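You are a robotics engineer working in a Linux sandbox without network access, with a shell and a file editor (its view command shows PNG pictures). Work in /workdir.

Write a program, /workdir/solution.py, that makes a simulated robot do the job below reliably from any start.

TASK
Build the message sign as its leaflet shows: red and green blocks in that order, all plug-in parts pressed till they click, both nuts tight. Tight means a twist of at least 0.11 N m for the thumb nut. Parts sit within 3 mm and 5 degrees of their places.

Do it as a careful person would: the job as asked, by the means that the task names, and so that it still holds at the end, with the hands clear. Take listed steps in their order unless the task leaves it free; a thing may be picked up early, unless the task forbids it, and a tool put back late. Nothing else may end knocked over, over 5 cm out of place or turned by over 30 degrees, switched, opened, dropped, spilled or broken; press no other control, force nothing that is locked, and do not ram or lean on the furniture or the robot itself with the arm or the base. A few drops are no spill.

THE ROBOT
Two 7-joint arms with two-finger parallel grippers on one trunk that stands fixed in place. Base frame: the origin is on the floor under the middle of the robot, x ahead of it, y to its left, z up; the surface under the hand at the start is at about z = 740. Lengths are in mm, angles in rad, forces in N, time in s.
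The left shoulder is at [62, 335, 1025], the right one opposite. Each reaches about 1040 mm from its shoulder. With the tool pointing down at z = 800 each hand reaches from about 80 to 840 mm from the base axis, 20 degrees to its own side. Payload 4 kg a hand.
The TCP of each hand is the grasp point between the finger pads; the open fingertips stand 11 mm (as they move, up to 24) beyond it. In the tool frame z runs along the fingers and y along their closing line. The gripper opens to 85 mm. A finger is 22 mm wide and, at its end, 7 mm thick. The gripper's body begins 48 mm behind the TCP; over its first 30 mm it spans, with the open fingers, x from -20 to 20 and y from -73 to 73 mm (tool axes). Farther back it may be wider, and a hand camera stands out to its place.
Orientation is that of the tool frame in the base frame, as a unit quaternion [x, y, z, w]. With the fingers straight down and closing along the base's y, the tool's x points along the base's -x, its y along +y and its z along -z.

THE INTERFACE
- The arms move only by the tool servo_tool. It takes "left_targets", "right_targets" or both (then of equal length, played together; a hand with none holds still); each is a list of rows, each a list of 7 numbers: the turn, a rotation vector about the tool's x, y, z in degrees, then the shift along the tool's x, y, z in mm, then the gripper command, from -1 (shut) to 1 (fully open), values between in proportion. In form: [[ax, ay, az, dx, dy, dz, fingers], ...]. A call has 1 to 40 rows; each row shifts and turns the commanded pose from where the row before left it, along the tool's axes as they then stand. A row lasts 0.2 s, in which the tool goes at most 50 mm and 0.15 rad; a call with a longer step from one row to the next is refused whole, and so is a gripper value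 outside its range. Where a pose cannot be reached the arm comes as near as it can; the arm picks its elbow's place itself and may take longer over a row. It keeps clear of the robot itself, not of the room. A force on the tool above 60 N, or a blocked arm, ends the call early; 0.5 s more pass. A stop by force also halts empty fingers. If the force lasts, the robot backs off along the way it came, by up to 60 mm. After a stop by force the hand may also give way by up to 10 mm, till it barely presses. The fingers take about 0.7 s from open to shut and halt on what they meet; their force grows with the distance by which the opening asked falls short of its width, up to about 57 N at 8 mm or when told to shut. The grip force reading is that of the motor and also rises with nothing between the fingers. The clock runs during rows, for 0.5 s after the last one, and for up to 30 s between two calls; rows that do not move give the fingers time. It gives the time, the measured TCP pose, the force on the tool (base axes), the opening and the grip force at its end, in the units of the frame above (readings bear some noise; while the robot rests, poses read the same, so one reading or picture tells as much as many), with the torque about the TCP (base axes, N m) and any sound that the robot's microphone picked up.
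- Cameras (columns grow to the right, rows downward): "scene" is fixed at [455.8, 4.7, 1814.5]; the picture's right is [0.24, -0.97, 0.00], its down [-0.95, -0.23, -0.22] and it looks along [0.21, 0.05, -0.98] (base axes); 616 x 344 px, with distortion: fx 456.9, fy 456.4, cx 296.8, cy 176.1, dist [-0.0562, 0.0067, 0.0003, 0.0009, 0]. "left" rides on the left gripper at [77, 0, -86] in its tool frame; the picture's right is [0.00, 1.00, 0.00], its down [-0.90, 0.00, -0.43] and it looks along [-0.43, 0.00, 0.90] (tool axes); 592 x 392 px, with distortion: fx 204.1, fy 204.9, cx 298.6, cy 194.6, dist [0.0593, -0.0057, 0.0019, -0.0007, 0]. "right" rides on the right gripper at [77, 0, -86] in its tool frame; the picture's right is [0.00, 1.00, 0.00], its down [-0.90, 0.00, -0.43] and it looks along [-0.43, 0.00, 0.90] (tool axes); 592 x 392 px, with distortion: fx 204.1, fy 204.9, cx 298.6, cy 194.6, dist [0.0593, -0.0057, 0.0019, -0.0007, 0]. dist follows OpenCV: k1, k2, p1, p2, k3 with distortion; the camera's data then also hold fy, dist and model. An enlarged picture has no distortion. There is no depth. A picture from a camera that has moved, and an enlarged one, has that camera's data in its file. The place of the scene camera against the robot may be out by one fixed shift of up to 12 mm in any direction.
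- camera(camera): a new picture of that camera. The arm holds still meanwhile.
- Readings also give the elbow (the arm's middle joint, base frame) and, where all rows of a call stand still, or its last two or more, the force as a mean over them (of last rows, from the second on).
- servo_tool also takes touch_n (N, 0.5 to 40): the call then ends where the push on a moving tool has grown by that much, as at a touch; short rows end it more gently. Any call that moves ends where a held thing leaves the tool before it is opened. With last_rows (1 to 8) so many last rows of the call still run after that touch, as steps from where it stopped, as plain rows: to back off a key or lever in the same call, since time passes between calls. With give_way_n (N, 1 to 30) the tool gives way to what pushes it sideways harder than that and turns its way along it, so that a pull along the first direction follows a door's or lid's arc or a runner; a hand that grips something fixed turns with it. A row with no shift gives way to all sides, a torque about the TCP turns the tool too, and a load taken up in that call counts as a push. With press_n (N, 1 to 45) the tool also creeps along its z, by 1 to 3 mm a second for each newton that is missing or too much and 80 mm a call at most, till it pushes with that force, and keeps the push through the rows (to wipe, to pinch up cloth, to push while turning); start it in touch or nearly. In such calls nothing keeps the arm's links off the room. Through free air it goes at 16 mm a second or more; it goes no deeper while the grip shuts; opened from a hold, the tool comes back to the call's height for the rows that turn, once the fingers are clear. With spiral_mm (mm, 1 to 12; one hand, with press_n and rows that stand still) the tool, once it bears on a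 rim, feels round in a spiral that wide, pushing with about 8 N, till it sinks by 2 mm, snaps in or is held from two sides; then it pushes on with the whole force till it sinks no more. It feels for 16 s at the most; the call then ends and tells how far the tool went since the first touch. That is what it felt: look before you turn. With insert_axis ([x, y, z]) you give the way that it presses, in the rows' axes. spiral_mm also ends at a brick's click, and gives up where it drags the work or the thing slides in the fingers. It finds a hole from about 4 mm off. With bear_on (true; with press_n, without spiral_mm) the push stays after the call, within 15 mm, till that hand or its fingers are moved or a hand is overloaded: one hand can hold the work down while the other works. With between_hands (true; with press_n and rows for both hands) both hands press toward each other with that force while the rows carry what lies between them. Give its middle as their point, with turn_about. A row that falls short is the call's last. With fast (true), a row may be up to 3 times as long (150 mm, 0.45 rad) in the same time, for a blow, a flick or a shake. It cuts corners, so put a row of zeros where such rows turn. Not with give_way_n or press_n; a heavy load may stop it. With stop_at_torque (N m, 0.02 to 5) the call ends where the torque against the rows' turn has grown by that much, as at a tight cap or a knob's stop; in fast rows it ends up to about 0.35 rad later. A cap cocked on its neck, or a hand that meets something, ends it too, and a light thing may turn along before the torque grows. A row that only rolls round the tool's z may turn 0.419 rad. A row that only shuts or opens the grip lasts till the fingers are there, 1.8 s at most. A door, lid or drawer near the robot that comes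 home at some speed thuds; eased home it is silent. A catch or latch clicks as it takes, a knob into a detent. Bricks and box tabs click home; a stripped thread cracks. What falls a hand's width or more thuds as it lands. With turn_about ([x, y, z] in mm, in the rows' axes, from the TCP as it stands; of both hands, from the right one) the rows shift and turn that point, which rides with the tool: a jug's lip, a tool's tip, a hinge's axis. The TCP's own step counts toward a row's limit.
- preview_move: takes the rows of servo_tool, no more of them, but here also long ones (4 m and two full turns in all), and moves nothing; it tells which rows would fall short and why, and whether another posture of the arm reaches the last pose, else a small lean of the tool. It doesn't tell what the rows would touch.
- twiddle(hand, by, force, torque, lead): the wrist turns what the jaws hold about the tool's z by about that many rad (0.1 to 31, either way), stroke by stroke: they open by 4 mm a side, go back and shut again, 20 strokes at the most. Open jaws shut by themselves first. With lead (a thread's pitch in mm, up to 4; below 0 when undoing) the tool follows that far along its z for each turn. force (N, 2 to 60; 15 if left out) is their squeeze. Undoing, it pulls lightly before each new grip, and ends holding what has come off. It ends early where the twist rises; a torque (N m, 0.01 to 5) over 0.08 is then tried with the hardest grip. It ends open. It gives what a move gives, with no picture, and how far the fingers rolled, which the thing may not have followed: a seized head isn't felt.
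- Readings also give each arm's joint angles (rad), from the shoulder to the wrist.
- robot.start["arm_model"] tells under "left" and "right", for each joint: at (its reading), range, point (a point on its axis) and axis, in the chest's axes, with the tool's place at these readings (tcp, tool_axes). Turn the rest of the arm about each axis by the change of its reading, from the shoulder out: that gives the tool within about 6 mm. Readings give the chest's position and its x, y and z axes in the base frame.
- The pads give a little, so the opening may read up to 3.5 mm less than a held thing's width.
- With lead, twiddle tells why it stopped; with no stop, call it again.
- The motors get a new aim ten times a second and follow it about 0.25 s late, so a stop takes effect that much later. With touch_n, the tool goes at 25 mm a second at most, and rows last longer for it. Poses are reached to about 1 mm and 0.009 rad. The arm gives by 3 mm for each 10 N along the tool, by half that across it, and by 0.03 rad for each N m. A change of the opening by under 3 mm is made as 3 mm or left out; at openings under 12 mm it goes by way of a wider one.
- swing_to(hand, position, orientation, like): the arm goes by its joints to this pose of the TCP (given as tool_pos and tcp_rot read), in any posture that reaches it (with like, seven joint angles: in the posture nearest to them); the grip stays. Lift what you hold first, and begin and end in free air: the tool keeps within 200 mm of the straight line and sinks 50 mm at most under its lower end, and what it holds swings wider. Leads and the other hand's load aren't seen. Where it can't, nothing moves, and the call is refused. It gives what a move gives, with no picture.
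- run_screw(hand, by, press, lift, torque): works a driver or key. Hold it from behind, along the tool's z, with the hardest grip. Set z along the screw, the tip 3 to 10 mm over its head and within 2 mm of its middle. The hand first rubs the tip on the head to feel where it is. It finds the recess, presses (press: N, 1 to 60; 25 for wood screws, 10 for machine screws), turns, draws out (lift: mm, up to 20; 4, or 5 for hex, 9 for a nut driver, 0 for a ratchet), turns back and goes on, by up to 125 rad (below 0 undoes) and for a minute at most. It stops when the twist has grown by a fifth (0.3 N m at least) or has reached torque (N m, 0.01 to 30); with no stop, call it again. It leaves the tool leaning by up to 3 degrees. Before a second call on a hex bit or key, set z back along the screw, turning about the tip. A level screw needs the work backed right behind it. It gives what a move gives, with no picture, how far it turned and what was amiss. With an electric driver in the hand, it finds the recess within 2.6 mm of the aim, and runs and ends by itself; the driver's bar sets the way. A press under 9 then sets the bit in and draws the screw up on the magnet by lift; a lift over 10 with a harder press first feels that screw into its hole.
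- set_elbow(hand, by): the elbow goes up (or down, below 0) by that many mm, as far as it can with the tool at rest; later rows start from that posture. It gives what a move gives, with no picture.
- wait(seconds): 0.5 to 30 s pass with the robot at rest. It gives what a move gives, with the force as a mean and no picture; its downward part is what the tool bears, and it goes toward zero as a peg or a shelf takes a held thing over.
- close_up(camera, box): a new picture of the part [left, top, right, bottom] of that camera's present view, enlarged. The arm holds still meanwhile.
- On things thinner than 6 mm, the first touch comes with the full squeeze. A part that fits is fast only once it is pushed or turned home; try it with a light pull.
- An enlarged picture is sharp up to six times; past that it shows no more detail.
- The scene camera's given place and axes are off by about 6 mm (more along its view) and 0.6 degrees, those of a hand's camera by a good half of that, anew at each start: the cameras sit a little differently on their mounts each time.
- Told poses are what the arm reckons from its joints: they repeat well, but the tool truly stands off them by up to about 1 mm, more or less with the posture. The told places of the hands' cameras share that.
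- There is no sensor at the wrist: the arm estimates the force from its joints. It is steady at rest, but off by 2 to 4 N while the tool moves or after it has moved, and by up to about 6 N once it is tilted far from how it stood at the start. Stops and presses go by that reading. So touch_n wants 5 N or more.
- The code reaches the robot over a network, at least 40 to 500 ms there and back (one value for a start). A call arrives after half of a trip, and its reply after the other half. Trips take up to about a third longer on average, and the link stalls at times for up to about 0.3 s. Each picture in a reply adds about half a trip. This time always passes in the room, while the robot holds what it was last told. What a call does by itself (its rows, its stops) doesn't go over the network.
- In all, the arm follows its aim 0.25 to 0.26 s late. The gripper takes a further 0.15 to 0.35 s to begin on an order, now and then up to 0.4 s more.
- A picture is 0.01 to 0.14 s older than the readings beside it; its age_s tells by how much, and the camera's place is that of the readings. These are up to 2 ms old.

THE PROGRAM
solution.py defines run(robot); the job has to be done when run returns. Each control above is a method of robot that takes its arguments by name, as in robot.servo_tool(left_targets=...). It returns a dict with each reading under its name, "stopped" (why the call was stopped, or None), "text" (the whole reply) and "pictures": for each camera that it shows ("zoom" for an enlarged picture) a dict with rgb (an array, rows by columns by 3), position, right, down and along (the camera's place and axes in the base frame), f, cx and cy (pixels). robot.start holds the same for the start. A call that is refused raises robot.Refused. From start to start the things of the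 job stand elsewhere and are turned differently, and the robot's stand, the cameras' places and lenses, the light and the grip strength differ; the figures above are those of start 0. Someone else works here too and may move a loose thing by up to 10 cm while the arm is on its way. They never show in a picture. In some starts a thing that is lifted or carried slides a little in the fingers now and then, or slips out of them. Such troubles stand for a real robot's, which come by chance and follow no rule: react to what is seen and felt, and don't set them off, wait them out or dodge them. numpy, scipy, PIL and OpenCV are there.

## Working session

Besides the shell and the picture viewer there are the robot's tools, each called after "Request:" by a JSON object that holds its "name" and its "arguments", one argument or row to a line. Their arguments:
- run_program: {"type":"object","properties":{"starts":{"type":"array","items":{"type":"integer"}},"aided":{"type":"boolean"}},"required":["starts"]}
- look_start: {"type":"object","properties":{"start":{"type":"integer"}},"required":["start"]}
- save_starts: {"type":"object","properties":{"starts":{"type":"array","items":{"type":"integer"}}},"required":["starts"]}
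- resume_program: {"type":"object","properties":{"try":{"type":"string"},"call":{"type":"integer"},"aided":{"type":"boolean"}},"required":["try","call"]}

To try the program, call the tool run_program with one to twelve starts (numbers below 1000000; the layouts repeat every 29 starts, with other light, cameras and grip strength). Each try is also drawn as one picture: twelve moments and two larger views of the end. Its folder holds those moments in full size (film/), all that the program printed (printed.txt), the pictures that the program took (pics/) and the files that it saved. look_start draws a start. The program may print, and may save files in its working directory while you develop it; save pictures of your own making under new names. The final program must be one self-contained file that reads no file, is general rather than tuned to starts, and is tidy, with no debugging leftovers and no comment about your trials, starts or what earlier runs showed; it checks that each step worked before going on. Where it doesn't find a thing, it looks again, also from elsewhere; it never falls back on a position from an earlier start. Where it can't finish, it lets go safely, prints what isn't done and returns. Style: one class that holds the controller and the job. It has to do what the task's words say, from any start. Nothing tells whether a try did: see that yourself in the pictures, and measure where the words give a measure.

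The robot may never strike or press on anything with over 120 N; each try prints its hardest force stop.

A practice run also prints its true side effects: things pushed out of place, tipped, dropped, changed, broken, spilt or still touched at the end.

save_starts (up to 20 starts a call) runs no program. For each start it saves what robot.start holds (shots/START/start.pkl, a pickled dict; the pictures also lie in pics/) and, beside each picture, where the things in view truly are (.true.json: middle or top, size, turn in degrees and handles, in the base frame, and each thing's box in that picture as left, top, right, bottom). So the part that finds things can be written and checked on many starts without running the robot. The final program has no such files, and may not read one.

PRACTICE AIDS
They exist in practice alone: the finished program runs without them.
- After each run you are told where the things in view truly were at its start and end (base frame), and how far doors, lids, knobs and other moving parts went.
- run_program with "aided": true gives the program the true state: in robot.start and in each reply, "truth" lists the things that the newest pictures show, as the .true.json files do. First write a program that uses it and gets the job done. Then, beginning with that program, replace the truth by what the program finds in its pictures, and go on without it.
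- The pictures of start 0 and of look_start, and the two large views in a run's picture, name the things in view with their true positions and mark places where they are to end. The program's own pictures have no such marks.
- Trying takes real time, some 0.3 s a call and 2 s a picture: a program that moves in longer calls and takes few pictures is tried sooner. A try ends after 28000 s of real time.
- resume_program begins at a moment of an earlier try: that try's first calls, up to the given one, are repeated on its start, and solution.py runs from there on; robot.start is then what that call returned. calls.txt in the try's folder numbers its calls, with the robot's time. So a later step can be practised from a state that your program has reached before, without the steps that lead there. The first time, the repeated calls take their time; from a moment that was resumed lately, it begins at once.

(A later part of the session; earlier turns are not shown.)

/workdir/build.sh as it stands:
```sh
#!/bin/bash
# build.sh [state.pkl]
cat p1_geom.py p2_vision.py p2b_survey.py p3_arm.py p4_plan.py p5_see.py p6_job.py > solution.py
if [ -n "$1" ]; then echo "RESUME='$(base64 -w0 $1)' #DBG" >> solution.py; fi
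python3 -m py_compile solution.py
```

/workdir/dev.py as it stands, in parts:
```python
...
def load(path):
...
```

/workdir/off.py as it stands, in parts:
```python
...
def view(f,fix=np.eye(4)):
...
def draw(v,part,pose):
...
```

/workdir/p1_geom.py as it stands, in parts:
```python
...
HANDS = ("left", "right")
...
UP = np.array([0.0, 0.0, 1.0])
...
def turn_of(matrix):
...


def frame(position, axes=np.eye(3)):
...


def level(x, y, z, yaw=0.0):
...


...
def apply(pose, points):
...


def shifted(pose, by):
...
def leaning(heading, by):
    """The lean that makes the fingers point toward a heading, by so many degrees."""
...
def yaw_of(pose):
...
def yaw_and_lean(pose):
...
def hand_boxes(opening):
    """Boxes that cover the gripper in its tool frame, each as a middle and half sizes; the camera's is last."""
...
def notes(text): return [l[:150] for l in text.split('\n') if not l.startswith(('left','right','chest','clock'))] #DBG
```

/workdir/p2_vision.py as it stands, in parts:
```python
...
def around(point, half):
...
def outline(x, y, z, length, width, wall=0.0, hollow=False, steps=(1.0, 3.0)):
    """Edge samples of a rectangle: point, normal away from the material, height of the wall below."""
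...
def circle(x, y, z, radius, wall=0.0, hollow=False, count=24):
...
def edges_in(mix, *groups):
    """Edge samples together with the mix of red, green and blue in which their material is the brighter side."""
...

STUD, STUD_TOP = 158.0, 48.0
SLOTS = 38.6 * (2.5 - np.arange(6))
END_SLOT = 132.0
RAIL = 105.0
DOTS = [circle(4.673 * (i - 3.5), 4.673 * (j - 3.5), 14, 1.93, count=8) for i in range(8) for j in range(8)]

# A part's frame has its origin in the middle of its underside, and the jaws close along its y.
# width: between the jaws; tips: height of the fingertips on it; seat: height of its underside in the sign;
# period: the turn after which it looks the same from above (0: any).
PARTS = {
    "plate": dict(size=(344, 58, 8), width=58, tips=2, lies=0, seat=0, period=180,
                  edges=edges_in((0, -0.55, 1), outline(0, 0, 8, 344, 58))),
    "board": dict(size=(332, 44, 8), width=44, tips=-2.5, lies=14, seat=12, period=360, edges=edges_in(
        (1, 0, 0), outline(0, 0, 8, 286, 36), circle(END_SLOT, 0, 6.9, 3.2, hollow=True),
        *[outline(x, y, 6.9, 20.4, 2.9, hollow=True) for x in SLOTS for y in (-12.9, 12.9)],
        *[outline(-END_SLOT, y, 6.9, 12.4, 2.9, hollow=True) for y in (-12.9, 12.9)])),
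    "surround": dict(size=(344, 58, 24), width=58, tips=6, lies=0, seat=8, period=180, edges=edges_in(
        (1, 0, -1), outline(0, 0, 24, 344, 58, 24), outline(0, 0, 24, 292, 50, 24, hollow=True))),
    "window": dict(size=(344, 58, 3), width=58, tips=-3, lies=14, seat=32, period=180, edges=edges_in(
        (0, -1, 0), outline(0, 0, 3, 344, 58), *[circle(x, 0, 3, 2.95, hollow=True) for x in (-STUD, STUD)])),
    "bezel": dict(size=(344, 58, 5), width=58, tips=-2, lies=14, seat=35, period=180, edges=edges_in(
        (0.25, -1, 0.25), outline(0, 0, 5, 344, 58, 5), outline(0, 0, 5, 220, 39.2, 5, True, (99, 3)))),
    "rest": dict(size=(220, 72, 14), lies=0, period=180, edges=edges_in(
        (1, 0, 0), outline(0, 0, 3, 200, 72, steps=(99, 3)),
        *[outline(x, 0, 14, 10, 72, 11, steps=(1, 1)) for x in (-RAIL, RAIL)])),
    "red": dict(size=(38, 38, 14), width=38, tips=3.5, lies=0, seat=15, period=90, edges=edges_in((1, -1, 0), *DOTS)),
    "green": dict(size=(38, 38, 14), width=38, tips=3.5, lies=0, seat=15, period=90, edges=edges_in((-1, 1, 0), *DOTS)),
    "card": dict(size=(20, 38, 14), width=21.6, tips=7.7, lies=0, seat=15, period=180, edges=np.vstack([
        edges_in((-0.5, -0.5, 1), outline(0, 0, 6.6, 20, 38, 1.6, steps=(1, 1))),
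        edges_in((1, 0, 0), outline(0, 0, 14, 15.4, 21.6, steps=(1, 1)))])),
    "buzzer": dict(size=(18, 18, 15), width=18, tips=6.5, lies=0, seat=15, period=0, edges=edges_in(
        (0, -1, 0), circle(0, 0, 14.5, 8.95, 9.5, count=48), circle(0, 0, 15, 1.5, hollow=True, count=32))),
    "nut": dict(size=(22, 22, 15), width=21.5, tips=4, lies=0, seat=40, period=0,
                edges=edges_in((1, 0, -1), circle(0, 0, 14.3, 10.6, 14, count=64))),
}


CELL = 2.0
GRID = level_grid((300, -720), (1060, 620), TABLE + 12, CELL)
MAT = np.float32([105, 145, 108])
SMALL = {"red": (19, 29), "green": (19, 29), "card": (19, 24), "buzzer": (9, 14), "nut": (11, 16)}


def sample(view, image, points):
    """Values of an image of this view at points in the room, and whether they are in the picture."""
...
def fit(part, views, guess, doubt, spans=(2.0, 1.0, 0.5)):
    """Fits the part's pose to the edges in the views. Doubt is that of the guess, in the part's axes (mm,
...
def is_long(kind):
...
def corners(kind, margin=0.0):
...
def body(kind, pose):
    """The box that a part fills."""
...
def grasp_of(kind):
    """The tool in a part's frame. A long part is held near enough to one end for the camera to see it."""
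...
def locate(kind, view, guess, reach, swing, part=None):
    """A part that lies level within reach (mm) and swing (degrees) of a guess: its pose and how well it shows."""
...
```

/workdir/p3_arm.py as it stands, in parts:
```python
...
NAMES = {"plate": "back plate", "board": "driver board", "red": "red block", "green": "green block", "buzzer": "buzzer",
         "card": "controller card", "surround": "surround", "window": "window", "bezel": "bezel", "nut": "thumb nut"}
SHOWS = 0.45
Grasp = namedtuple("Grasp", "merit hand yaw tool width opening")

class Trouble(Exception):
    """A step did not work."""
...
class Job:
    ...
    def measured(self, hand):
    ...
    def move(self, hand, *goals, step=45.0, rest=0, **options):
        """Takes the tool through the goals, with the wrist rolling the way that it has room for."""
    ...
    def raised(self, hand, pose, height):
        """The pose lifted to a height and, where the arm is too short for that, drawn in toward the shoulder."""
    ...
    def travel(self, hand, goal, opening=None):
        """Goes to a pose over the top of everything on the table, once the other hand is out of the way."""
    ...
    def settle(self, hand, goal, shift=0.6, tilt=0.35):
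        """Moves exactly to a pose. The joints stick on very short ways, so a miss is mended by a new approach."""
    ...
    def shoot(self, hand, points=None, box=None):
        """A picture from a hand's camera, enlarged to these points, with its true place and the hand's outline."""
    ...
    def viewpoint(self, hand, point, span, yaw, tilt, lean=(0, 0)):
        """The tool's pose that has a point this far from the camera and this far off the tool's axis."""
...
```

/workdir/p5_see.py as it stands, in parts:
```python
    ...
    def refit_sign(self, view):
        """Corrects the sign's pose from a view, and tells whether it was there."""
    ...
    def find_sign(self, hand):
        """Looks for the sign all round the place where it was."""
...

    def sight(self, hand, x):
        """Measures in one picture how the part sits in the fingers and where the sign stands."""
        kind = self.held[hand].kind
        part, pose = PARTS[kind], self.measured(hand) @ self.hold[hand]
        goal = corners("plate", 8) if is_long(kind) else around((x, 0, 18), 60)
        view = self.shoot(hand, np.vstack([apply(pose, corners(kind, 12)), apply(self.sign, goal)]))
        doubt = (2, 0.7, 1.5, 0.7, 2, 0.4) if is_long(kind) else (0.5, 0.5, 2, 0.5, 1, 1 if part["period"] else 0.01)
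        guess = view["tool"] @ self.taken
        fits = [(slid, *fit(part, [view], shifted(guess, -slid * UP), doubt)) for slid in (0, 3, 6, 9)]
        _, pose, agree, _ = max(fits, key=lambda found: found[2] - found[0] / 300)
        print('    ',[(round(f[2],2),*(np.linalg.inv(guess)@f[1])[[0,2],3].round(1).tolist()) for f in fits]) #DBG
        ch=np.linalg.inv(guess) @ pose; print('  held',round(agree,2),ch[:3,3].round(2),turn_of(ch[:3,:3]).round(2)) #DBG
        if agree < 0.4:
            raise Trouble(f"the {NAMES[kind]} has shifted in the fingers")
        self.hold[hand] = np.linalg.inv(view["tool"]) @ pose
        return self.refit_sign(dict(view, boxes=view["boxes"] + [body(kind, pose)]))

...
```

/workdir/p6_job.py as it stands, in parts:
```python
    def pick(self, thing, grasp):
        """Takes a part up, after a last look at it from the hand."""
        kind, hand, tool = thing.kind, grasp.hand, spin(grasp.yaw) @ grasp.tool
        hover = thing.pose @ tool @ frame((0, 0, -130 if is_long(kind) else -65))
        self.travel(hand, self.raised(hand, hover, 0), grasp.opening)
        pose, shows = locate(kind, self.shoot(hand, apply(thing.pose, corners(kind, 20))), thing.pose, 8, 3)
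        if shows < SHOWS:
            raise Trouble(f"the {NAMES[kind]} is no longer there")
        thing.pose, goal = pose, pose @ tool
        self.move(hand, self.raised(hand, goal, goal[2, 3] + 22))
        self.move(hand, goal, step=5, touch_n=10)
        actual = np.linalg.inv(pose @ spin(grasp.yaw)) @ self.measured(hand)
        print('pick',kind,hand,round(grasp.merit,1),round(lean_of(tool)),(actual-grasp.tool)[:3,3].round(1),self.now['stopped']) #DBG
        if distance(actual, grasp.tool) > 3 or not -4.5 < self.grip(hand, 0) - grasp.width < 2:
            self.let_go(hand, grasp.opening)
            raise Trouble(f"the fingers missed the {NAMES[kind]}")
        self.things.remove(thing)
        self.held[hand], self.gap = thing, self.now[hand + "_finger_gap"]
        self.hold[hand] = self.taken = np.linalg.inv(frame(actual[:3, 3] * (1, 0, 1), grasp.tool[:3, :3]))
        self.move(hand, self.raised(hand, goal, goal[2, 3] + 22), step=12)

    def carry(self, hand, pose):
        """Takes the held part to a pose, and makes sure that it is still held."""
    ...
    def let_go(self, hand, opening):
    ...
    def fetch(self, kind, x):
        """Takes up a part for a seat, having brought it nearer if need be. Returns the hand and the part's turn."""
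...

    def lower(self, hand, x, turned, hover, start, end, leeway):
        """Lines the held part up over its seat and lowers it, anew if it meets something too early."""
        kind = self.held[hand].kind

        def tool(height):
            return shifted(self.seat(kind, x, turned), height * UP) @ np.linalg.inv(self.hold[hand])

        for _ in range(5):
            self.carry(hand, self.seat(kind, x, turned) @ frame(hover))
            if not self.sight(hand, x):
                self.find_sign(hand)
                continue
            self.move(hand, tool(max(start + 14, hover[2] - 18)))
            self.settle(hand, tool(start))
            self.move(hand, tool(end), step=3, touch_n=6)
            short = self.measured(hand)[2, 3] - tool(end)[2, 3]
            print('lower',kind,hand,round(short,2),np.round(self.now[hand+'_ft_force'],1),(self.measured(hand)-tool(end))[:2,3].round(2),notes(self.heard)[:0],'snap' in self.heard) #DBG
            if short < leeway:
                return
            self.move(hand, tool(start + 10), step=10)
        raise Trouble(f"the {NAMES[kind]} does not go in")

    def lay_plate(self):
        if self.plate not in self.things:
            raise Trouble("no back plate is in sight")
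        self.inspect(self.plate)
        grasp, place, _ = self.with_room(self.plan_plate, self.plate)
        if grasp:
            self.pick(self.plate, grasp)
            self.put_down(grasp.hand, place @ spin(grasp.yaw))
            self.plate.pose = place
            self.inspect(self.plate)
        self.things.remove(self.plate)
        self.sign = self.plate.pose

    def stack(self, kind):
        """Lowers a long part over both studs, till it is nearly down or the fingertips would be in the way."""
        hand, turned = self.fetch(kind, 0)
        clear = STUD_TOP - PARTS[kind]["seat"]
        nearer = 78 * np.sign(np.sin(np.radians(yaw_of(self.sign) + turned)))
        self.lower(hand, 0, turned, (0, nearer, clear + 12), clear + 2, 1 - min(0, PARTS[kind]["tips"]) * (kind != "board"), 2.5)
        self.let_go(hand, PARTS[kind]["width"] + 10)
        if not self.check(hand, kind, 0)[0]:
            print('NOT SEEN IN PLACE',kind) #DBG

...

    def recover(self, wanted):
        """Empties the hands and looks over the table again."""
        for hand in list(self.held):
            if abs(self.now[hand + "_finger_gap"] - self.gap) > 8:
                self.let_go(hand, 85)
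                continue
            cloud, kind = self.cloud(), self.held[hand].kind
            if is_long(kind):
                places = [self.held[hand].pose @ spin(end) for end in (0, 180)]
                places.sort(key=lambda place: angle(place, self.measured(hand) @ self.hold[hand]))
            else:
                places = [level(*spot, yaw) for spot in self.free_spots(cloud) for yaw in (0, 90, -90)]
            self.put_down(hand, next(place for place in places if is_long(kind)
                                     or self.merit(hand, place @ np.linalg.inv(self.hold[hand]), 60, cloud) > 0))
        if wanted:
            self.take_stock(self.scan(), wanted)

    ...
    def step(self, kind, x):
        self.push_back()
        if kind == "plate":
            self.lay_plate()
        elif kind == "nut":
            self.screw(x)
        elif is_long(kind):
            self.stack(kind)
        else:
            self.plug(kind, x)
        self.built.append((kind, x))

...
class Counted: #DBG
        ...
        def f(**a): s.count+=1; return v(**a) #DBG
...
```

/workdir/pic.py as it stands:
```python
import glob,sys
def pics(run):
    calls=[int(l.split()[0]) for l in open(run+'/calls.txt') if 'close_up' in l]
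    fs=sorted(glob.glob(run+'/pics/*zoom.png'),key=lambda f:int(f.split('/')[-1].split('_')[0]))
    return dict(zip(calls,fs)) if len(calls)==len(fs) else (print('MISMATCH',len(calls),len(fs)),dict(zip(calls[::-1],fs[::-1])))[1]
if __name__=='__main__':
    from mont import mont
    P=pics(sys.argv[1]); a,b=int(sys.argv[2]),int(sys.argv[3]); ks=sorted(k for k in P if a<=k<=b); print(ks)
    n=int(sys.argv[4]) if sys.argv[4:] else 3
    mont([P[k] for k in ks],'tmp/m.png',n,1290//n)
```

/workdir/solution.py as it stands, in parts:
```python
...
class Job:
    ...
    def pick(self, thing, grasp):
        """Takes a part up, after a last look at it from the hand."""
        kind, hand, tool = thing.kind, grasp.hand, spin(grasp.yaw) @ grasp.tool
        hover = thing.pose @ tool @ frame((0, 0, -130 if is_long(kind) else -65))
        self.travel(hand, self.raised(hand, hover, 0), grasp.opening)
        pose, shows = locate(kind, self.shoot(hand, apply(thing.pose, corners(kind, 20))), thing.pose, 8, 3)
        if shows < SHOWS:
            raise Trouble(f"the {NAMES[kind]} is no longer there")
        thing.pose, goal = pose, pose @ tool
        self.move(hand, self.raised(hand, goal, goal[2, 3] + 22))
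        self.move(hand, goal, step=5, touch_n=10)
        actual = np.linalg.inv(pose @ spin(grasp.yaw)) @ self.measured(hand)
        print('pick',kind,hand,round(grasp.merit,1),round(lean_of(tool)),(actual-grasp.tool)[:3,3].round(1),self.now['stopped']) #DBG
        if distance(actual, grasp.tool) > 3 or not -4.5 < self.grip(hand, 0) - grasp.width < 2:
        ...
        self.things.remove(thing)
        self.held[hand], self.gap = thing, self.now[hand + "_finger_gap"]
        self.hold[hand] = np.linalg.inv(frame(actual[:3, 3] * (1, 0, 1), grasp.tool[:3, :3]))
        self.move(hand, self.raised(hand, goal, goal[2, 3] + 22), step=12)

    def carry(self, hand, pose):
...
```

View /workdir/tmp/m.png

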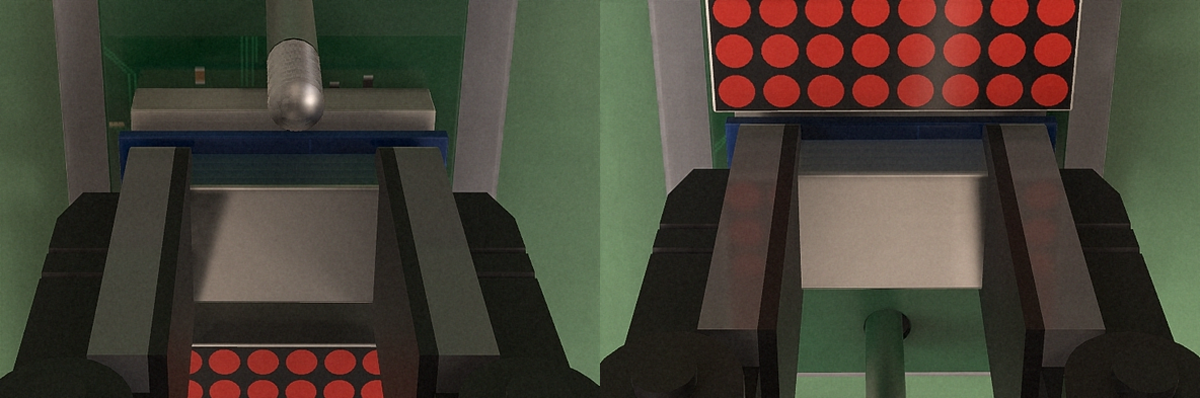

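```bash
cd /workdir && cut -c1-200 runs/020_start6/printed.txt | awk '/== step surround/,/== step nut 158/'; grep -n "" runs/020_start6/calls.txt | tail -3 | cut -c1-150; ls runs/020_start6/*.pkl
```

```text
== step surround 0 t 1341 call 391
  locate surround 0.74 0.84 [ 394.1 -293.3  739.8] 82.67
  locate surround 0.83 0.62 [ 393.9 -293.1  740. ] 82.65
pick surround right 9.6 0 [0.2 0.3 0.2] None
     [(1.0, 1.7, -0.2), (1.0, 1.6, -1.7), (0.8, 1.6, -4.8), (0.71, 1.8, -7.6)]
  held 1.0 [ 1.7  -0.39 -0.18] [-0.15  0.36  0.18]
  sign 0.84 [536.6  -99.45 739.99] 95.02 [0.23 0.49 0.28]
lower surround right 18.73 [ 0.2 -0.4 -0.6] [0.23 0.72] [] False
     [(1.0, 1.8, 0.1), (1.0, 1.7, -1.9), (0.78, 1.7, -4.8), (0.71, 1.8, -7.7)]
  held 1.0 [ 1.79 -0.36  0.06] [-0.1   0.63  0.17]
  sign 0.79 [536.71 -99.47 740.  ] 95.05 [0.22 0.49 0.28]
lower surround right 12.06 [ 1.  -0.2 -0.7] [0.45 0.95] [] False
     [(1.0, 1.9, 0.3), (1.0, 1.8, -2.1), (0.77, 1.8, -4.8), (0.7, 1.9, -7.7)]
  held 1.0 [ 1.89 -0.36  0.3 ] [-0.05  0.86  0.18]
  sign 0.81 [536.27 -99.75 739.99] 95.1 [0.23 0.47 0.28]
lower surround right 20.25 [ 1.6  1.6 -1.8] [0.34 0.84] [] False
     [(1.0, 1.4, -0.9), (1.0, 1.4, -2.5), (1.0, 1.4, -4.1), (0.8, 1.5, -7.3)]
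  held 1.0 [ 1.45 -0.1  -0.9 ] [-0.16 -0.07 -0.  ]
  sign 0.83 [ 536.24 -100.03  740.  ] 95.13 [0.21 0.46 0.28]
lower surround right 14.78 [ 1.   0.5 -1.4] [0.18 0.36] [] False
     [(1.0, 1.5, -1.0), (1.0, 1.4, -2.4), (1.0, 1.4, -4.0), (0.79, 1.6, -7.4)]
  held 1.0 [ 1.47 -0.12 -0.97] [-0.16 -0.05  0.02]
  sign 0.82 [ 535.91 -100.12  739.99] 95.17 [0.22 0.47 0.28]
lower surround right 0.3 [0.3 0.7 0.2] [0.55 0.78] [] False
  CHECK surround 0.82 [-0.6   0.48 -0.59] [1.45 0.21 0.27]
== step window 0 t 1420 call 448
  locate window 0.63 0.85 [748.2 109.2 753.8] 85.71
  locate window 0.79 0.96 [748.4 109.1 754.1] 85.64
pick window left 8.1 0 [-0.1 -0.9 -0.4] None
     [(0.89, 0.2, -0.7), (0.88, 0.2, -2.5), (0.61, 0.3, -5.6), (0.48, 0.5, -8.5)]
  held 0.89 [ 0.17 -0.11 -0.65] [-0.01  0.33  0.01]
  sign 1.0 [ 536.56 -101.15  739.99] 95.25 [0.2  0.44 0.3 ]
   settle [ 0.14 -0.68 -0.02] [ 0.08 -0.1   0.03]
   settle [-0.56 -0.28  0.38] [-0.16 -0.03 -0.05]
lower window left 1.08 [0.7 0.  1.3] [ 0.04 -0.38] [] False
  CHECK window 0.85 [-0.01 -0.06  1.4 ] [0.11 0.38 0.09]
== step bezel 0 t 1463 call 475
  locate bezel 0.76 0.84 [ 677.7 -284.7  753.9] 92.07
  locate bezel 0.74 0.98 [ 677.5 -284.5  754.3] 92.04
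pick bezel right 9.5 0 [-0.3  0.3 -0.4] None
     [(0.77, 0.0, 0.1), (0.61, 0.0, -2.2), (0.44, 0.0, -5.3), (0.48, 0.0, -7.9)]
  held 0.77 [ 0.   -0.44  0.06] [-0.03 -0.41 -0.04]
  sign 1.0 [ 536.17 -100.84  739.96] 95.41 [0.2  0.29 0.29]
   settle [-0.7   0.49  0.38] [ 0.27  0.   -0.18]
   settle [-0.7   0.39  0.18] [-0.06 -0.01 -0.18]
lower bezel right 0.48 [ 2.9 -0.3  0.6] [0.3  0.29] [] False
  CHECK bezel 0.87 [0.77 0.02 1.44] [ 0.13  0.67 -0.04]
== step nut 158 t 1502 call 501
1051:1051 1913.1 s servo_tool
1052:1052 1916.3 s servo_tool
1053:1053 1919.5 s swing_to
runs/020_start6/state_0.pkl
runs/020_start6/state_391.pkl
runs/020_start6/state_448.pkl
runs/020_start6/state_475.pkl
runs/020_start6/state_501.pkl
runs/020_start6/state_529.pkl
```

```bash
cd /workdir && cat > tmp/cd2.py <<'E'
import sys,pickle; sys.path.insert(0,'/workdir')
exec(open('/workdir/off.py').read())
from pic import pics
d=pickle.load(open('runs/016_start6/state_493.pkl','rb'))[0]
P=pics('runs/020_start6'); ks=[k for k in sorted(P) if 886<k<945]; print(ks)
def V(f,hand,gap):
    v=view(f,d['fix'][hand]); v['tool']=v['told']@np.linalg.inv(d['mount'][hand]); v['boxes']=[(v['tool']@frame(m),np.add(h,1.)) for m,h in hand_boxes(gap)[:-1]]; return v
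part=PARTS['surround']
v=V(P[ks[2]],'right',57); g=v['tool']@np.linalg.inv(grasp_of('surround'))
p,a,l=fit(part,[v],g,(2,.7,1.5,.7,2,.4)); print(a,(np.linalg.inv(g)@p)[:3,3],l)
w=V(P[ks[1]],'right',72); q,_=locate('surround',w,level(394,-293,740,82.6),8,3)
big=lambda i:cv2.resize(i,None,fx=2,fy=2,interpolation=cv2.INTER_NEAREST)
cv2.imwrite('tmp/m.png',np.hstack([big(draw(v,part,p)[:,130:460]),big(draw(w,part,q)[:,130:460])]))
E
python3 tmp/cd2.py
```

```text
MISMATCH 193 94
[887, 889, 897, 906, 915, 924, 933, 941, 943]
0.9957264957264957 [ 1.56 -0.38 -0.31] [0.21 0.18 0.69 0.48 0.4  0.12]
  locate surround 0.83 0.62 [ 393.9 -293.1  740. ] 82.65
```

View /workdir/tmp/m.png

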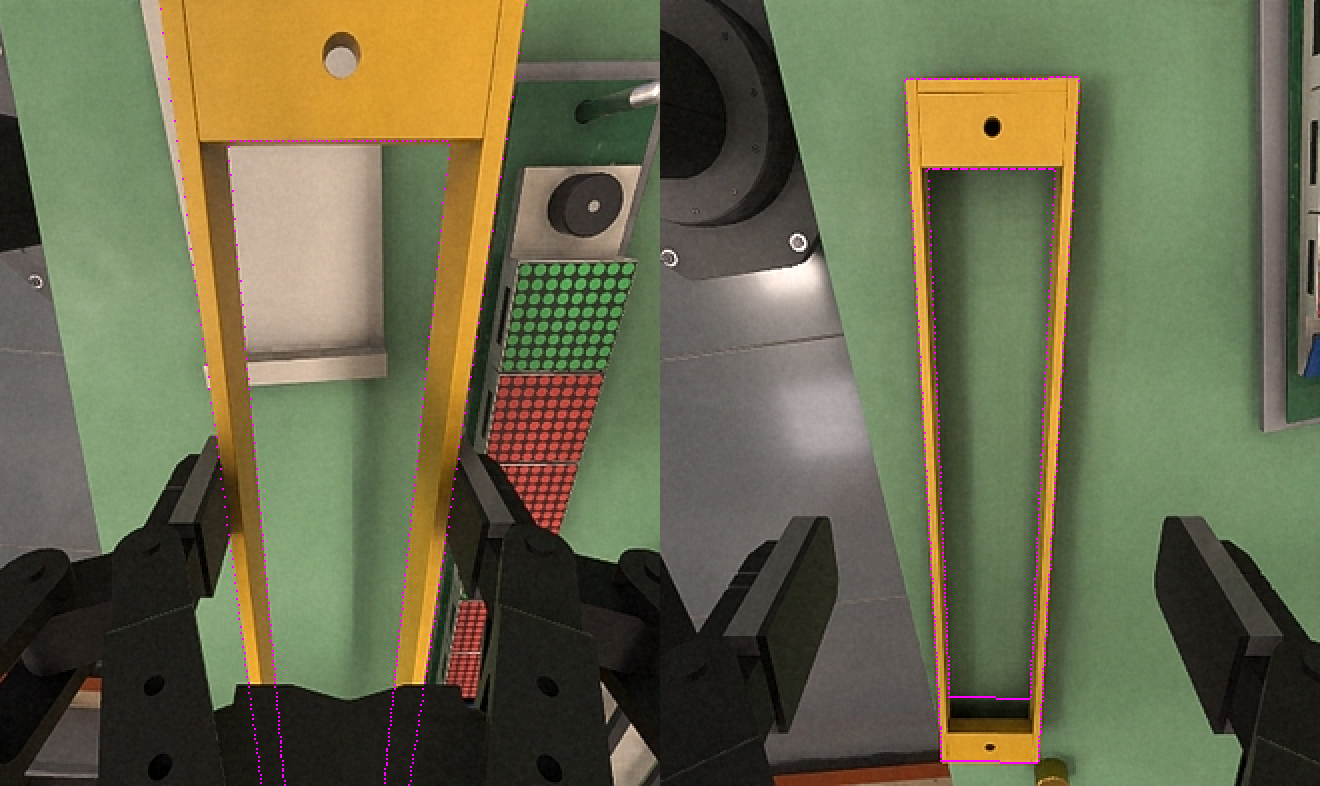

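```bash
cd /workdir && cat >> tmp/cd2.py <<'E'
hole=lambda x:dict(part,edges=edges_in((1,0,-1),circle(x,0,24,2.95,hollow=True,count=40)))
inner=dict(part,edges=edges_in((1,0,-1),outline(0,0,24,292,50,0,hollow=True)))
I=np.linalg.inv
for vv,pp in ((v,p),(w,q),(V(P[ks[0]],'right',85),q)):
  for x in (158,-158):
    r,a,l=fit(hole(x),[vv],pp,(2,2,.01,.01,.01,.01)); print(x,a,(I(pp)@r)[:3,3])
  t=sample(vv,np.float32(vv['rgb']),apply(pp,np.dstack([np.arange(140,176,.5),np.full(72,12.),np.full(72,24.)])))[0][0,:,0]; print(t.round()[4:22],t.round()[58:])
print((I(q)@w['tool'])[:3,3], (I(q)@w['pose'])[:3,3],(I(p)@v['pose'])[:3,3])
E
python3 tmp/cd2.py
```

```text
MISMATCH 193 94
[887, 889, 897, 906, 915, 924, 933, 941, 943]
0.9957264957264957 [ 1.56 -0.38 -0.31] [0.21 0.18 0.69 0.48 0.4  0.12]
  locate surround 0.83 0.62 [ 393.9 -293.1  740. ] 82.65
158 1.0 [-2.03  0.05  0.  ]
-158 0.0 [0. 0. 0.]
[195. 197. 190. 139. 176. 203. 204. 203. 205. 209. 206. 204. 203. 203. 206. 201. 207. 205.] [201. 201. 200. 200. 200. 200. 200. 201. 201. 202. 202. 203. 203. 203.]
158 1.0 [ 0.12  0.08 -0.  ]
-158 0.0 [0. 0. 0.]
[ 53.  49.  48.  46.  50.  46.  40.  69. 152. 220. 235. 228. 230. 230. 229. 229. 228. 227.] [236. 238. 233. 227. 235. 227. 149.  84.  88.  90.  94.  98. 103. 108.]
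158 1.0 [-0.1  -0.31 -0.  ]
-158 1.0 [ 0.04 -0.43 -0.  ]
[102. 100. 102. 102. 105. 110. 104. 113. 180. 232. 230. 227. 221. 221. 222. 225. 227. 229.] [225. 220. 222. 224. 223. 189. 145. 122. 112. 113. 112. 111. 110. 110.]
[ 66.18   0.11 156.15] [138.22   2.07 240.72] [135.71   2.02 111.52]
```

```bash
cd /workdir && python3 - <<'E'
s=open('p2_vision.py').read()
a=s.index("# A part's frame"); b=s.index("CELL = 2.0")
s=s[:a]+'''# A part's frame has its origin in the middle of its underside, and the jaws close along its y.
# width: between the jaws; tips: height of the fingertips on it; lies, seat: height of its underside on the table and
# in the sign; period: the turn after which it looks the same from above (0: any); rim: how high above its seat it
# stops if it misses its opening; entered: the heights between which it stops if it does not.
BLOCK = dict(size=(38, 38, 14), width=38, tips=3.5, lies=0, seat=15, period=90, rim=5, entered=(-2, 2.8))
PARTS = {
    "plate": dict(size=(344, 58, 8), width=58, tips=2, lies=0, seat=0, period=180,
                  edges=edges_in((0, -0.55, 1), outline(0, 0, 8, 344, 58))),
    "board": dict(size=(332, 44, 8), width=44, tips=-2.5, lies=14, seat=12, period=360, rim=36, entered=(0, 3.5),
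                  edges=edges_in((1, 0, 0), outline(0, 0, 8, 286, 36), circle(END_SLOT, 0, 6.9, 3.2, hollow=True),
                                 *[outline(x, y, 6.9, 12.4 if x == -END_SLOT else 20.4, 2.9, hollow=True)
                                   for x in (*SLOTS, -END_SLOT) for y in (-12.9, 12.9)])),
    "surround": dict(size=(344, 58, 24), width=58, tips=6, lies=0, seat=8, period=180, rim=26, entered=(0, 3.5),
                     edges=edges_in((1, 0, -1), outline(0, 0, 24, 344, 58, 24), *stud_holes(24),
                                    outline(0, 0, 24, 292, 50, 24, True, (99, 3)))),
    "window": dict(size=(344, 58, 3), width=58, tips=-3, lies=14, seat=32, period=180, rim=16, entered=(3, 6.5),
                   edges=edges_in((0, -1, 0), outline(0, 0, 3, 344, 58), *stud_holes(3))),
    "bezel": dict(size=(344, 58, 5), width=58, tips=-2, lies=14, seat=35, period=180, rim=13, entered=(2, 5.5),
                  edges=edges_in((0.25, -1, 0.25), outline(0, 0, 5, 344, 58, 5), *stud_holes(5, 5),
                                 outline(0, 0, 5, 220, 39.2, 5, True, (99, 3)))),
    "rest": dict(size=(220, 72, 14), lies=0, period=180,
                 edges=edges_in((1, 0, 0), outline(0, 0, 3, 200, 72, steps=(99, 3)),
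                                *[outline(x, 0, 14, 10, 72, 11, steps=(1, 1)) for x in (-RAIL, RAIL)])),
    "red": dict(BLOCK, edges=edges_in((1, -1, 0), *DOTS)),
    "green": dict(BLOCK, edges=edges_in((-1, 1, 0), *DOTS)),
    "card": dict(size=(20, 38, 14), width=21.6, tips=7.7, lies=0, seat=15, period=180, rim=5.1, entered=(4.2, 6),
                 edges=np.vstack([edges_in((-0.5, -0.5, 1), outline(0, 0, 6.6, 20, 38, 1.6, steps=(1, 1))),
                                  edges_in((1, 0, 0), outline(0, 0, 14, 15.4, 21.6, steps=(1, 1)))])),
    "buzzer": dict(size=(18, 18, 15), width=18, tips=6.5, lies=0, seat=15, period=0, rim=5, entered=(-2, 3),
                   edges=edges_in((0, -1, 0), circle(0, 0, 14.5, 8.95, 9.5, count=48),
                                  circle(0, 0, 15, 1.5, hollow=True, count=32))),
    "nut": dict(size=(22, 22, 15), width=21.5, tips=4, lies=0, seat=40, period=0, rim=8, entered=(2, 6.5),
                edges=edges_in((1, 0, -1), circle(0, 0, 14.3, 10.6, 14, count=64))),
}

'''+s[b:]
s=s.replace('''STUD, STUD_TOP = 158.0''','''def stud_holes(z, wall=0.0):
    return [circle(x, 0, z, 2.95, wall, hollow=True, count=32) for x in (-STUD, STUD)]


STUD, STUD_TOP = 158.0''').replace("END_SLOT = 132.0","END_SLOT = 131.8")
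open('p2_vision.py','w').write(s)

s=open('p5_see.py').read()
a=s.index("    def sight(self")
s=s[:a]+'''    def note_hold(self, hand):
        """Measures how a part sits in the fingers while it still lies on the table, where its height is known."""
        kind, guess = self.held[hand].kind, self.measured(hand) @ self.hold[hand]
        view = self.shoot(hand, apply(guess, corners(kind, 12)))
        guess = view["tool"] @ self.hold[hand]
        pose, agree, _ = fit(PARTS[kind], [view], guess, (1.5, 0.5, 0.1, 0.2, 0.2, 0.5 if PARTS[kind]["period"] else 0.01))
        ch=np.linalg.inv(guess) @ pose; print('  taken',round(agree,2),ch[:3,3].round(2),turn_of(ch[:3,:3]).round(2)) #DBG
        if agree > 0.4:
            self.hold[hand] = np.linalg.inv(view["tool"]) @ pose
        self.taken = self.hold[hand]

    def sight(self, hand, x):
        """Measures in one picture how far the part has slid in the fingers and where the sign stands."""
        kind = self.held[hand].kind
        part, pose = PARTS[kind], self.measured(hand) @ self.hold[hand]
        goal = corners("plate", 8) if is_long(kind) else around((x, 0, 18), 60)
        view = self.shoot(hand, np.vstack([apply(pose, corners(kind, 12)), apply(self.sign, goal)]))
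        doubt = (1, 0.5, 1, 0.5, 1, 0.4) if is_long(kind) else (0.2, 0.3, 2, 0.5, 0.7, 0.5 if part["period"] else 0.01)
        guess = view["tool"] @ self.taken
        fits = [(slid, *fit(part, [view], shifted(guess, -slid * UP), doubt)) for slid in (0, 3, 6, 9)]
        _, pose, agree, _ = max(fits, key=lambda found: found[2] - found[0] / 100)
        ch=np.linalg.inv(guess) @ pose; print('  held',round(agree,2),ch[:3,3].round(2),turn_of(ch[:3,:3]).round(2),[round(f[2],2) for f in fits]) #DBG
        if agree < 0.4:
            raise Trouble(f"the {NAMES[kind]} has shifted in the fingers")
        self.hold[hand] = np.linalg.inv(view["tool"]) @ pose
        return self.refit_sign(dict(view, boxes=view["boxes"] + [body(kind, pose)]))

    def check(self, hand, kind, x):
        """Makes sure in a picture that a part sits in its place."""
        yaw = 180 if is_long(kind) else yaw_and_lean(self.aim[hand])[0]
        for attempt, (span, tilt) in enumerate(((170, 25), (200, 10), (150, 32))):
            if attempt == 2:
                self.find_sign(hand)
            seat = self.seat(kind, x)
            spot = self.viewpoint(hand, seat[:3, 3], span + 80 * is_long(kind), yaw, tilt, leaning(0, 15 * is_long(kind)))
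            self.travel(hand, self.raised(hand, spot, 0), 85)
            view = self.shoot(hand, apply(seat, corners(kind, 30)))
            pose, agree, _ = fit(PARTS[kind], [view], seat, (2, 2, 2, 1, 1, 2), spans=(3, 2, 1, 0.5))
            miss = np.linalg.inv(seat) @ pose
            print('  CHECK',kind,round(agree,2),miss[:3,3].round(2),turn_of(miss[:3,:3]).round(2)) #DBG
            if agree > 0.5 and np.linalg.norm(miss[:3, 3]) < 3:
                return
        raise Trouble(f"the {NAMES[kind]} does not show in its place")
'''
open('p5_see.py','w').write(s)

s=open('p6_job.py').read()
s=s.replace('''self.hold[hand] = self.taken = np.linalg.inv(frame(actual[:3, 3] * (1, 0, 1), grasp.tool[:3, :3]))
''','''self.hold[hand] = np.linalg.inv(frame(actual[:3, 3] * (1, 0, 1), grasp.tool[:3, :3]))
        self.note_hold(hand)
''')
a=s.index("    def lower("); b=s.index("    def lay_plate")
s=s[:a]+'''    def lower(self, hand, x, turned):
        """Lines the held part up over its seat and lowers it into its opening. A small part that stops on the rim
        shows by its height how far the picture misjudged it along the camera's line of sight."""
        kind = self.held[hand].kind
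        rim, (low, high) = PARTS[kind]["rim"], PARTS[kind]["entered"]
        hover = (-20, 0, 42) if kind != "nut" else (-30, 0, 25)
        if is_long(kind):
            hover = (0, 78 * np.sign(np.sin(np.radians(yaw_of(self.sign) + turned))), STUD_TOP - PARTS[kind]["seat"] + 12)

        def tool(height):
            return shifted(self.seat(kind, x, turned), height * UP) @ np.linalg.inv(self.hold[hand])

        felt = False
        for _ in range(6):
            if not felt:
                self.carry(hand, self.seat(kind, x, turned) @ frame(hover))
                if not self.sight(hand, x):
                    self.find_sign(hand)
                    continue
            start = STUD_TOP - PARTS[kind]["seat"] + 2 if is_long(kind) else rim + 6
            self.move(hand, tool(max(start + 14, hover[2] - 18)))
            self.settle(hand, tool(start))
            self.move(hand, tool(low + 1 if is_long(kind) else -1), step=3, touch_n=6)
            height = self.measured(hand)[2, 3] - tool(0)[2, 3]
            print('lower',kind,hand,round(height,2),(self.measured(hand)-tool(0))[:2,3].round(2),bool(self.now['stopped']),'snap' in self.heard) #DBG
            if low < height < high or is_long(kind) and height < high or "snap" in self.heard:
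                return
            self.move(hand, tool(start + 10), step=10)
            felt = not felt and not is_long(kind) and abs(height - rim) > 0.5
            if felt:
                ray = apply(self.hold[hand], 10 * UP) - self.mount[hand][:3, 3]
                self.hold[hand] = shifted(self.hold[hand], ray / ray[2] * (height - rim))
        raise Trouble(f"the {NAMES[kind]} does not go in")

'''+s[b:]
a=s.index("    def stack("); b=s.index("    def recover")
s=s[:a]+'''    def press_home(self, hand):
        """Presses the held part harder and harder till it clicks, then eases off. Tells whether it clicked."""
        clicked = "snap" in self.heard
        for force in (20, 32, 45, None, None):
            if clicked:
                break
            if force:
                self.move(hand, rest=6, press_n=force)
            else:
                self.move(hand, shifted(self.aim[hand], -2.5 * UP), rest=3)
            clicked = "snap" in self.heard
            print('  press',force,clicked,self.now[hand+'_ft_force'][2],end=';') #DBG
        self.move(hand, rest=6, press_n=2)
        return clicked or "snap" in self.heard

    def tighten(self, hand):
        """Turns the held nut down till the twist has risen to a safe margin above tight. Tells whether it has."""
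        for _ in range(5):
            self.now = self.robot.twiddle(hand=hand, by=31, lead=PITCH, torque=TWIST)
            self.aim[hand] = self.measured(hand)
            self.touched.update(HANDS)
            print('  tw',self.measured(hand)[:3,3],self.now[hand+'_ft_force'],notes(self.now['text'])[1:]) #DBG
            if "torque asked for" in self.now["text"]:
                return True
        return False

    def install(self, kind, x):
        """Fits a part: a long one over the studs, a nut on its stud, and any other into the board."""
        hand, turned = self.fetch(kind, x)
        self.lower(hand, x, turned)
        if kind == "nut":
            if not self.tighten(hand):
                raise Trouble("the thumb nut does not get tight")
        elif not is_long(kind) and not self.press_home(hand):
            self.move(hand, shifted(self.aim[hand], 20 * UP), step=4)
            raise Trouble(f"the {NAMES[kind]} does not click")
        self.let_go(hand, PARTS[kind]["width"] + 10)
        self.check(hand, kind, x)

'''+s[b:]
a=s.index("        elif kind == \"nut\":\n            self.screw"); b=s.index("        self.built.append((kind, x))")
s=s[:a]+'''        else:
            self.install(kind, x)
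'''+s[b:]
open('p6_job.py','w').write(s)
s=open('p3_arm.py').read()
s=s.replace("SHOWS = 0.45","SHOWS = 0.45\nPITCH, TWIST = 0.8, 0.18")
open('p3_arm.py','w').write(s)
E
./build.sh
```

```text
(no output)
```

Request:
{"name": "run_program", "arguments": {
  "starts": [1,2]
}}

```text
start 1: the program ran to its end; ended at 1256 s after 511 calls; force stops 0; side effects: none; picture: runs/025_start1/film.png
truly, at the start (base frame, mm): sign back plate middle [591.0, -10.0, 764.0], turned 91.0 degrees; driver board middle [415.0, 173.0, 758.0], turned -89.0 degrees; sign surround middle [418.0, -205.0, 752.0], turned -87.0 degrees; sign window middle [689.0, 183.0, 755.0], turned -88.0 degrees; sign bezel middle [697.0, -195.0, 756.0], turned -84.0 degrees; green dot matrix block middle [610.0, 346.0, 747.0], turned 27.0 degrees; red dot matrix block middle [522.0, 249.0, 747.0], turned -91.0 degrees; red dot matrix block middle [579.0, -254.0, 747.0], turned -63.0 degrees; green dot matrix block middle [507.0, -130.0, 747.0], turned -73.0 degrees; red dot matrix block middle [588.0, 269.0, 747.0], turned -3.0 degrees; red dot matrix block middle [506.0, 332.0, 747.0], turned -38.0 degrees; controller card middle [581.0, -468.0, 747.0], turned -169.0 degrees; buzzer middle [488.0, -201.0, 748.0], turned -1.0 degrees; thumb nut middle [643.0, -463.0, 747.0], turned -72.0 degrees; thumb nut middle [494.0, -373.0, 747.0], turned -87.0 degrees; parts rest middle [415.0, 173.0, 747.0], turned -89.0 degrees
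truly, at the end (base frame, mm): sign back plate middle [591.0, -9.0, 764.0], turned 91.0 degrees; driver board middle [592.0, -10.0, 756.0], turned -89.0 degrees; sign surround middle [592.0, -9.0, 760.0], turned -89.0 degrees; sign window middle [591.0, -9.0, 773.0], turned -89.0 degrees; sign bezel middle [591.0, -9.0, 777.0], turned -89.0 degrees; green dot matrix block middle [592.0, -29.0, 762.0], turned -89.0 degrees; red dot matrix block middle [590.0, 48.0, 762.0], turned -89.0 degrees; red dot matrix block middle [591.0, 10.0, 762.0], turned 91.0 degrees; green dot matrix block middle [590.0, 87.0, 762.0], turned -89.0 degrees; red dot matrix block middle [593.0, -68.0, 762.0], turned -89.0 degrees; red dot matrix block middle [593.0, -107.0, 762.0], turned -89.0 degrees; thumb nut middle [595.0, -167.0, 787.0], turned -43.0 degrees; thumb nut middle [588.0, 148.0, 787.0], turned -103.0 degrees; power lead middle [519.0, -575.0, 743.0]; power plug middle [614.0, -527.0, 747.0], turned -90.0 degrees; power plug middle [614.0, -623.0, 747.0], turned -90.0 degrees
.54 0.79 [689.5 183.4 753.8] 92.34
pick window left 9.6 0 [0.6 0.4 0.9] None
  taken 0.85 [-0.49 -0.05 -0.  ] [-0.    0.03  0.06]
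  held 0.93 [ 0.16  0.04 -0.1 ] [0.01 0.21 0.02] [0.93, 0.9, 0.68, 0.43]
  sign 1.0 [592.11  -8.79 739.99] 91.3 [0.23 0.36 0.3 ]
lower window left 3.61 [-0.25  0.05] False False
  CHECK window 0.64 [-0.13  0.64 -0.49] [ 0.03 -0.09  0.15]
== step bezel 0 t 726 call 406
  locate bezel 0.57 0.71 [ 697.1 -194.7  753.6] 96.39
  locate bezel 0.55 0.84 [ 696.9 -194.8  754. ] 96.46
pick bezel right 9.5 0 [-0.1 -0.2 -0.3] None
  taken 0.49 [ 0.  -0.3 -0. ] [-0.    0.01 -0.19]
  held 0.61 [ 0.09 -0.03 -0.12] [-0.01  0.12  0.05] [0.61, 0.61, 0.41, 0.1]
  sign 1.0 [591.24  -9.26 739.99] 91.34 [0.21 0.27 0.3 ]
   settle [0.79 0.08 0.15] [-0.12 -0.02 -0.1 ]
lower bezel right 2.45 [0.39 0.28] False False
  CHECK bezel 0.72 [ 0.32 -0.08 -1.03] [-0.04  0.11  0.01]
== step nut 158 t 769 call 431
  locate nut 0.8 0.73 [ 494.1 -372.4  739.9] 0.0
  locate nut 0.82 0.62 [ 494.1 -372.6  739.8] 0.0
pick nut right 10.0 0 [ 0.1  0.3 -0.1] None
  taken 0.77 [ 0.42 -0.2  -0.03] [0.01 0.01 0.  ]
  locate nut 0.82 0.73 [499.6   0.7 739.9] -0.0
  locate nut 0.83 0.72 [499.8   0.3 739.8] -0.0
pick nut left 10.0 0 [ 0.2 -0.   0.3] None
  taken 0.77 [-0.01 -0.12 -0.03] [ 0.    0.01 -0.  ]
  held 0.58 [-0.   -0.04 -0.12] [ 0.01  0.02 -0.  ] [0.58, 0.58, 0.0, 0.0]
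  sign 0.78 [592.24  -9.   739.92] 91.34 [0.15 0.36 0.29]
lower nut left 4.79 [-0.23 -0.42] True False
  tw [588.7 148.3 812. ] [-2.2, 1.0, -2.2] ['strokes: 6']
  tw [588.3 148.9 810.3] [0.0, 0.4, -1.1] ['strokes: 6']
  tw [588.  149.1 809.8] [-1.0, 1.4, -0.5] ['strokes: 5', 'stopped: the twist at the wrist rose to the torque asked for']
  CHECK nut 0.86 [-0.09  0.27 -0.93] [-0.01 -0.15 -0.  ]
== step nut -158 t 1031 call 479
  locate nut 0.8 0.64 [ 643.9 -463.2  739.9] -0.0
  locate nut 0.81 0.73 [ 643.7 -463.2  739.9] 0.0
pick nut right 10.0 0 [-0.3  0.4 -0.1] None
  taken 0.77 [ 0.7  -0.09 -0.03] [-0.    0.01 -0.  ]
  held 0.5 [-0.    0.03 -0.08] [-0.01  0.02  0.  ] [0.5, 0.5, 0.0, 0.0]
  sign 0.71 [591.74  -8.65 739.92] 91.3 [0.15 0.41 0.28]
lower nut right 4.93 [ 0.45 -0.11] True False
  tw [ 595.1 -167.6  811.9] [0.3, 3.1, -0.9] ['strokes: 6']
  tw [ 594.8 -167.5  811.6] [0.2, 1.9, -0.2] ['strokes: 6']
  tw [ 595.1 -167.4  811.1] [0.3, 2.1, 0.2] ['strokes: 4', 'stopped: the twist at the wrist rose to the torque asked for']
  CHECK nut 0.91 [-0.25  0.52 -1.13] [ 0.16 -0.23 -0.  ]
The sign is built.

start 2: the program ran to its end; ended at 1443 s after 907 calls; force stops 1, the hardest at 60 N; side effects: none; picture: runs/025_start2/film.png
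truly, at the start (base frame, mm): sign back plate middle [644.0, 0.0, 764.0], turned -90.0 degrees; driver board middle [466.0, 205.0, 758.0], turned -96.0 degrees; sign surround middle [480.0, -215.0, 752.0], turned -90.0 degrees; sign window middle [728.0, 175.0, 755.0], turned -90.0 degrees; sign bezel middle [732.0, -195.0, 756.0], turned -91.0 degrees; green dot matrix block middle [627.0, 279.0, 747.0], turned -174.0 degrees; red dot matrix block middle [598.0, 342.0, 747.0], turned 55.0 degrees; red dot matrix block middle [413.0, -233.0, 747.0], turned 79.0 degrees; green dot matrix block middle [453.0, -470.0, 747.0], turned 97.0 degrees; red dot matrix block middle [563.0, 225.0, 747.0], turned 1.0 degrees; red dot matrix block middle [631.0, 209.0, 747.0], turned -5.0 degrees; controller card middle [559.0, -336.0, 747.0], turned 83.0 degrees; buzzer middle [700.0, -450.0, 748.0], turned 150.0 degrees; thumb nut middle [544.0, -133.0, 747.0], turned -177.0 degrees; thumb nut middle [631.0, -267.0, 747.0], turned -143.0 degrees; parts rest middle [466.0, 205.0, 747.0], turned -96.0 degrees
truly, at the end (base frame, mm): sign back plate middle [644.0, 0.0, 764.0], turned -90.0 degrees; driver board middle [645.0, 0.0, 756.0], turned -90.0 degrees; sign surround middle [645.0, 0.0, 760.0], turned -90.0 degrees; sign window middle [644.0, 1.0, 773.0], turned -90.0 degrees; sign bezel middle [644.0, 1.0, 777.0], turned -90.0 degrees; green dot matrix block middle [645.0, 97.0, 762.0], turned 90.0 degrees; red dot matrix block middle [644.0, -97.0, 762.0], turned 90.0 degrees; red dot matrix block middle [644.0, -58.0, 762.0], turned 90.0 degrees; green dot matrix block middle [645.0, -19.0, 762.0], turned -90.0 degrees; red dot matrix block middle [645.0,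 58.0, 762.0], turned -90.0 degrees; red dot matrix block middle [645.0, 20.0, 762.0], turned -90.0 degrees; controller card middle [644.0, -132.0, 762.0], turned 90.0 degrees; thumb nut middle [712.0, 89.0, 754.0], turned 82.0 degrees; thumb nut middle [645.0, 158.0, 787.0], turned -160.0 degrees; power lead middle [569.0, -575.0, 743.0]; power plug middle [664.0, -527.0, 747.0], turned -90.0 degrees
umb nut does not get tight.
stock [('rest', 464, 204, 84), ('rest', 732, -201, 88), ('rest', 726, 174, 90), ('nut', 632, -266, 0), ('nut', 804, -614, 0)]
  locate nut 0.87 0.7 [ 630.8 -266.9  739.9] -0.0
  locate nut 0.83 0.81 [ 630.6 -266.5  740. ] -0.0
pick nut right 10.0 0 [-0.2 -0.2 -0.2] None
  taken 0.86 [ 0.02 -0.3  -0.01] [0.02 0.01 0.  ]
  locate nut 0.84 0.84 [540.5   0.1 739.9] -0.0
  locate nut 0.84 0.83 [541.   -0.6 739.9] -0.0
pick nut left 10.0 0 [ 0.3 -0.2 -0.3] None
  taken 0.8 [-1.23 -0.28 -0.02] [ 0.02  0.   -0.  ]
  held 0.67 [-0.01  0.01 -0.03] [-0.01  0.01 -0.  ] [0.67, 0.66, 0.0, 0.0]
  sign 0.78 [644.58   0.3  739.95] 89.61 [0.14 0.3  0.27]
   settle [-0.4  -0.18 -0.26] [0.19 0.19 0.23]
lower nut left 4.74 [-0.5   0.02] True False
  tw [645.7 158.3 811.3] [0.9, -1.4, -0.2] ['fingers rolled: 15.533', 'strokes: 6']
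  tw [645.5 158.7 809.7] [-0.5, 0.2, 0.6] ['fingers rolled: 15.708', 'strokes: 6']
  tw [645.7 158.4 809.1] [-0.6, 0.7, -0.9] ['fingers rolled: 6.493', 'strokes: 5', 'stopped: the twist at the wrist rose to the torque asked for']
  CHECK nut 0.92 [ 0.12  0.19 -0.89] [ 0.1  -0.06  0.  ]
== step nut -158 t 1306 call 813
SHORT right  [ -8.73 -11.27   7.25] 1.8100507964794492 54.825456684247 ['stops so far: 1, the hardest at 60 N']
  locate nut 0.11 0.0 [ 818.5 -591.   740. ] 0.0
  locate nut 0.06 0.0 [ 827.5 -636.   740. ] 0.0
  locate nut 0.12 0.0 [ 780. -626.  740.] 0.0
Looking again: the thumb nut is not where it was seen.
stock [('rest', 464, 204, 84), ('rest', 732, -201, 88), ('rest', 726, 174, 90)]
Looking again: no thumb nut is in sight.
stock [('rest', 464, 204, 84), ('rest', 732, -201, 88), ('rest', 726, 174, 90)]
Looking again: no thumb nut is in sight.
stock [('rest', 464, 204, 84), ('rest', 732, -201, 88), ('rest', 726, 174, 90), ('nut', 804, -614, 0)]
SHORT right  [-10.23 -11.27   4.95] 2.0333450123632195 54.825456684247 ['stops so far: 1, the hardest at 60 N']
SHORT right  [ 1.84 -3.29  6.32] 1.1691686312214036 55.29729815732901 ['stops so far: 1, the hardest at 60 N']
  locate nut 0.13 0.0 [ 826.5 -591.5  740. ] 0.0
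SHORT right  [  6.24  15.43 -10.71] 2.3198144917339913 54.91279526222263 ['stops so far: 1, the hardest at 60 N']
  locate nut 0.08 0.0 [ 827.  -629.5  740. ] 0.0
  locate nut 0.11 0.0 [ 780.  -626.5  740. ] 0.0
Looking again: the thumb nut is not where it was seen.
stock [('rest', 464, 204, 84), ('rest', 732, -201, 88), ('rest', 726, 174, 90)]
Stopped: no thumb nut is in sight. Not done: thumb nut.
```

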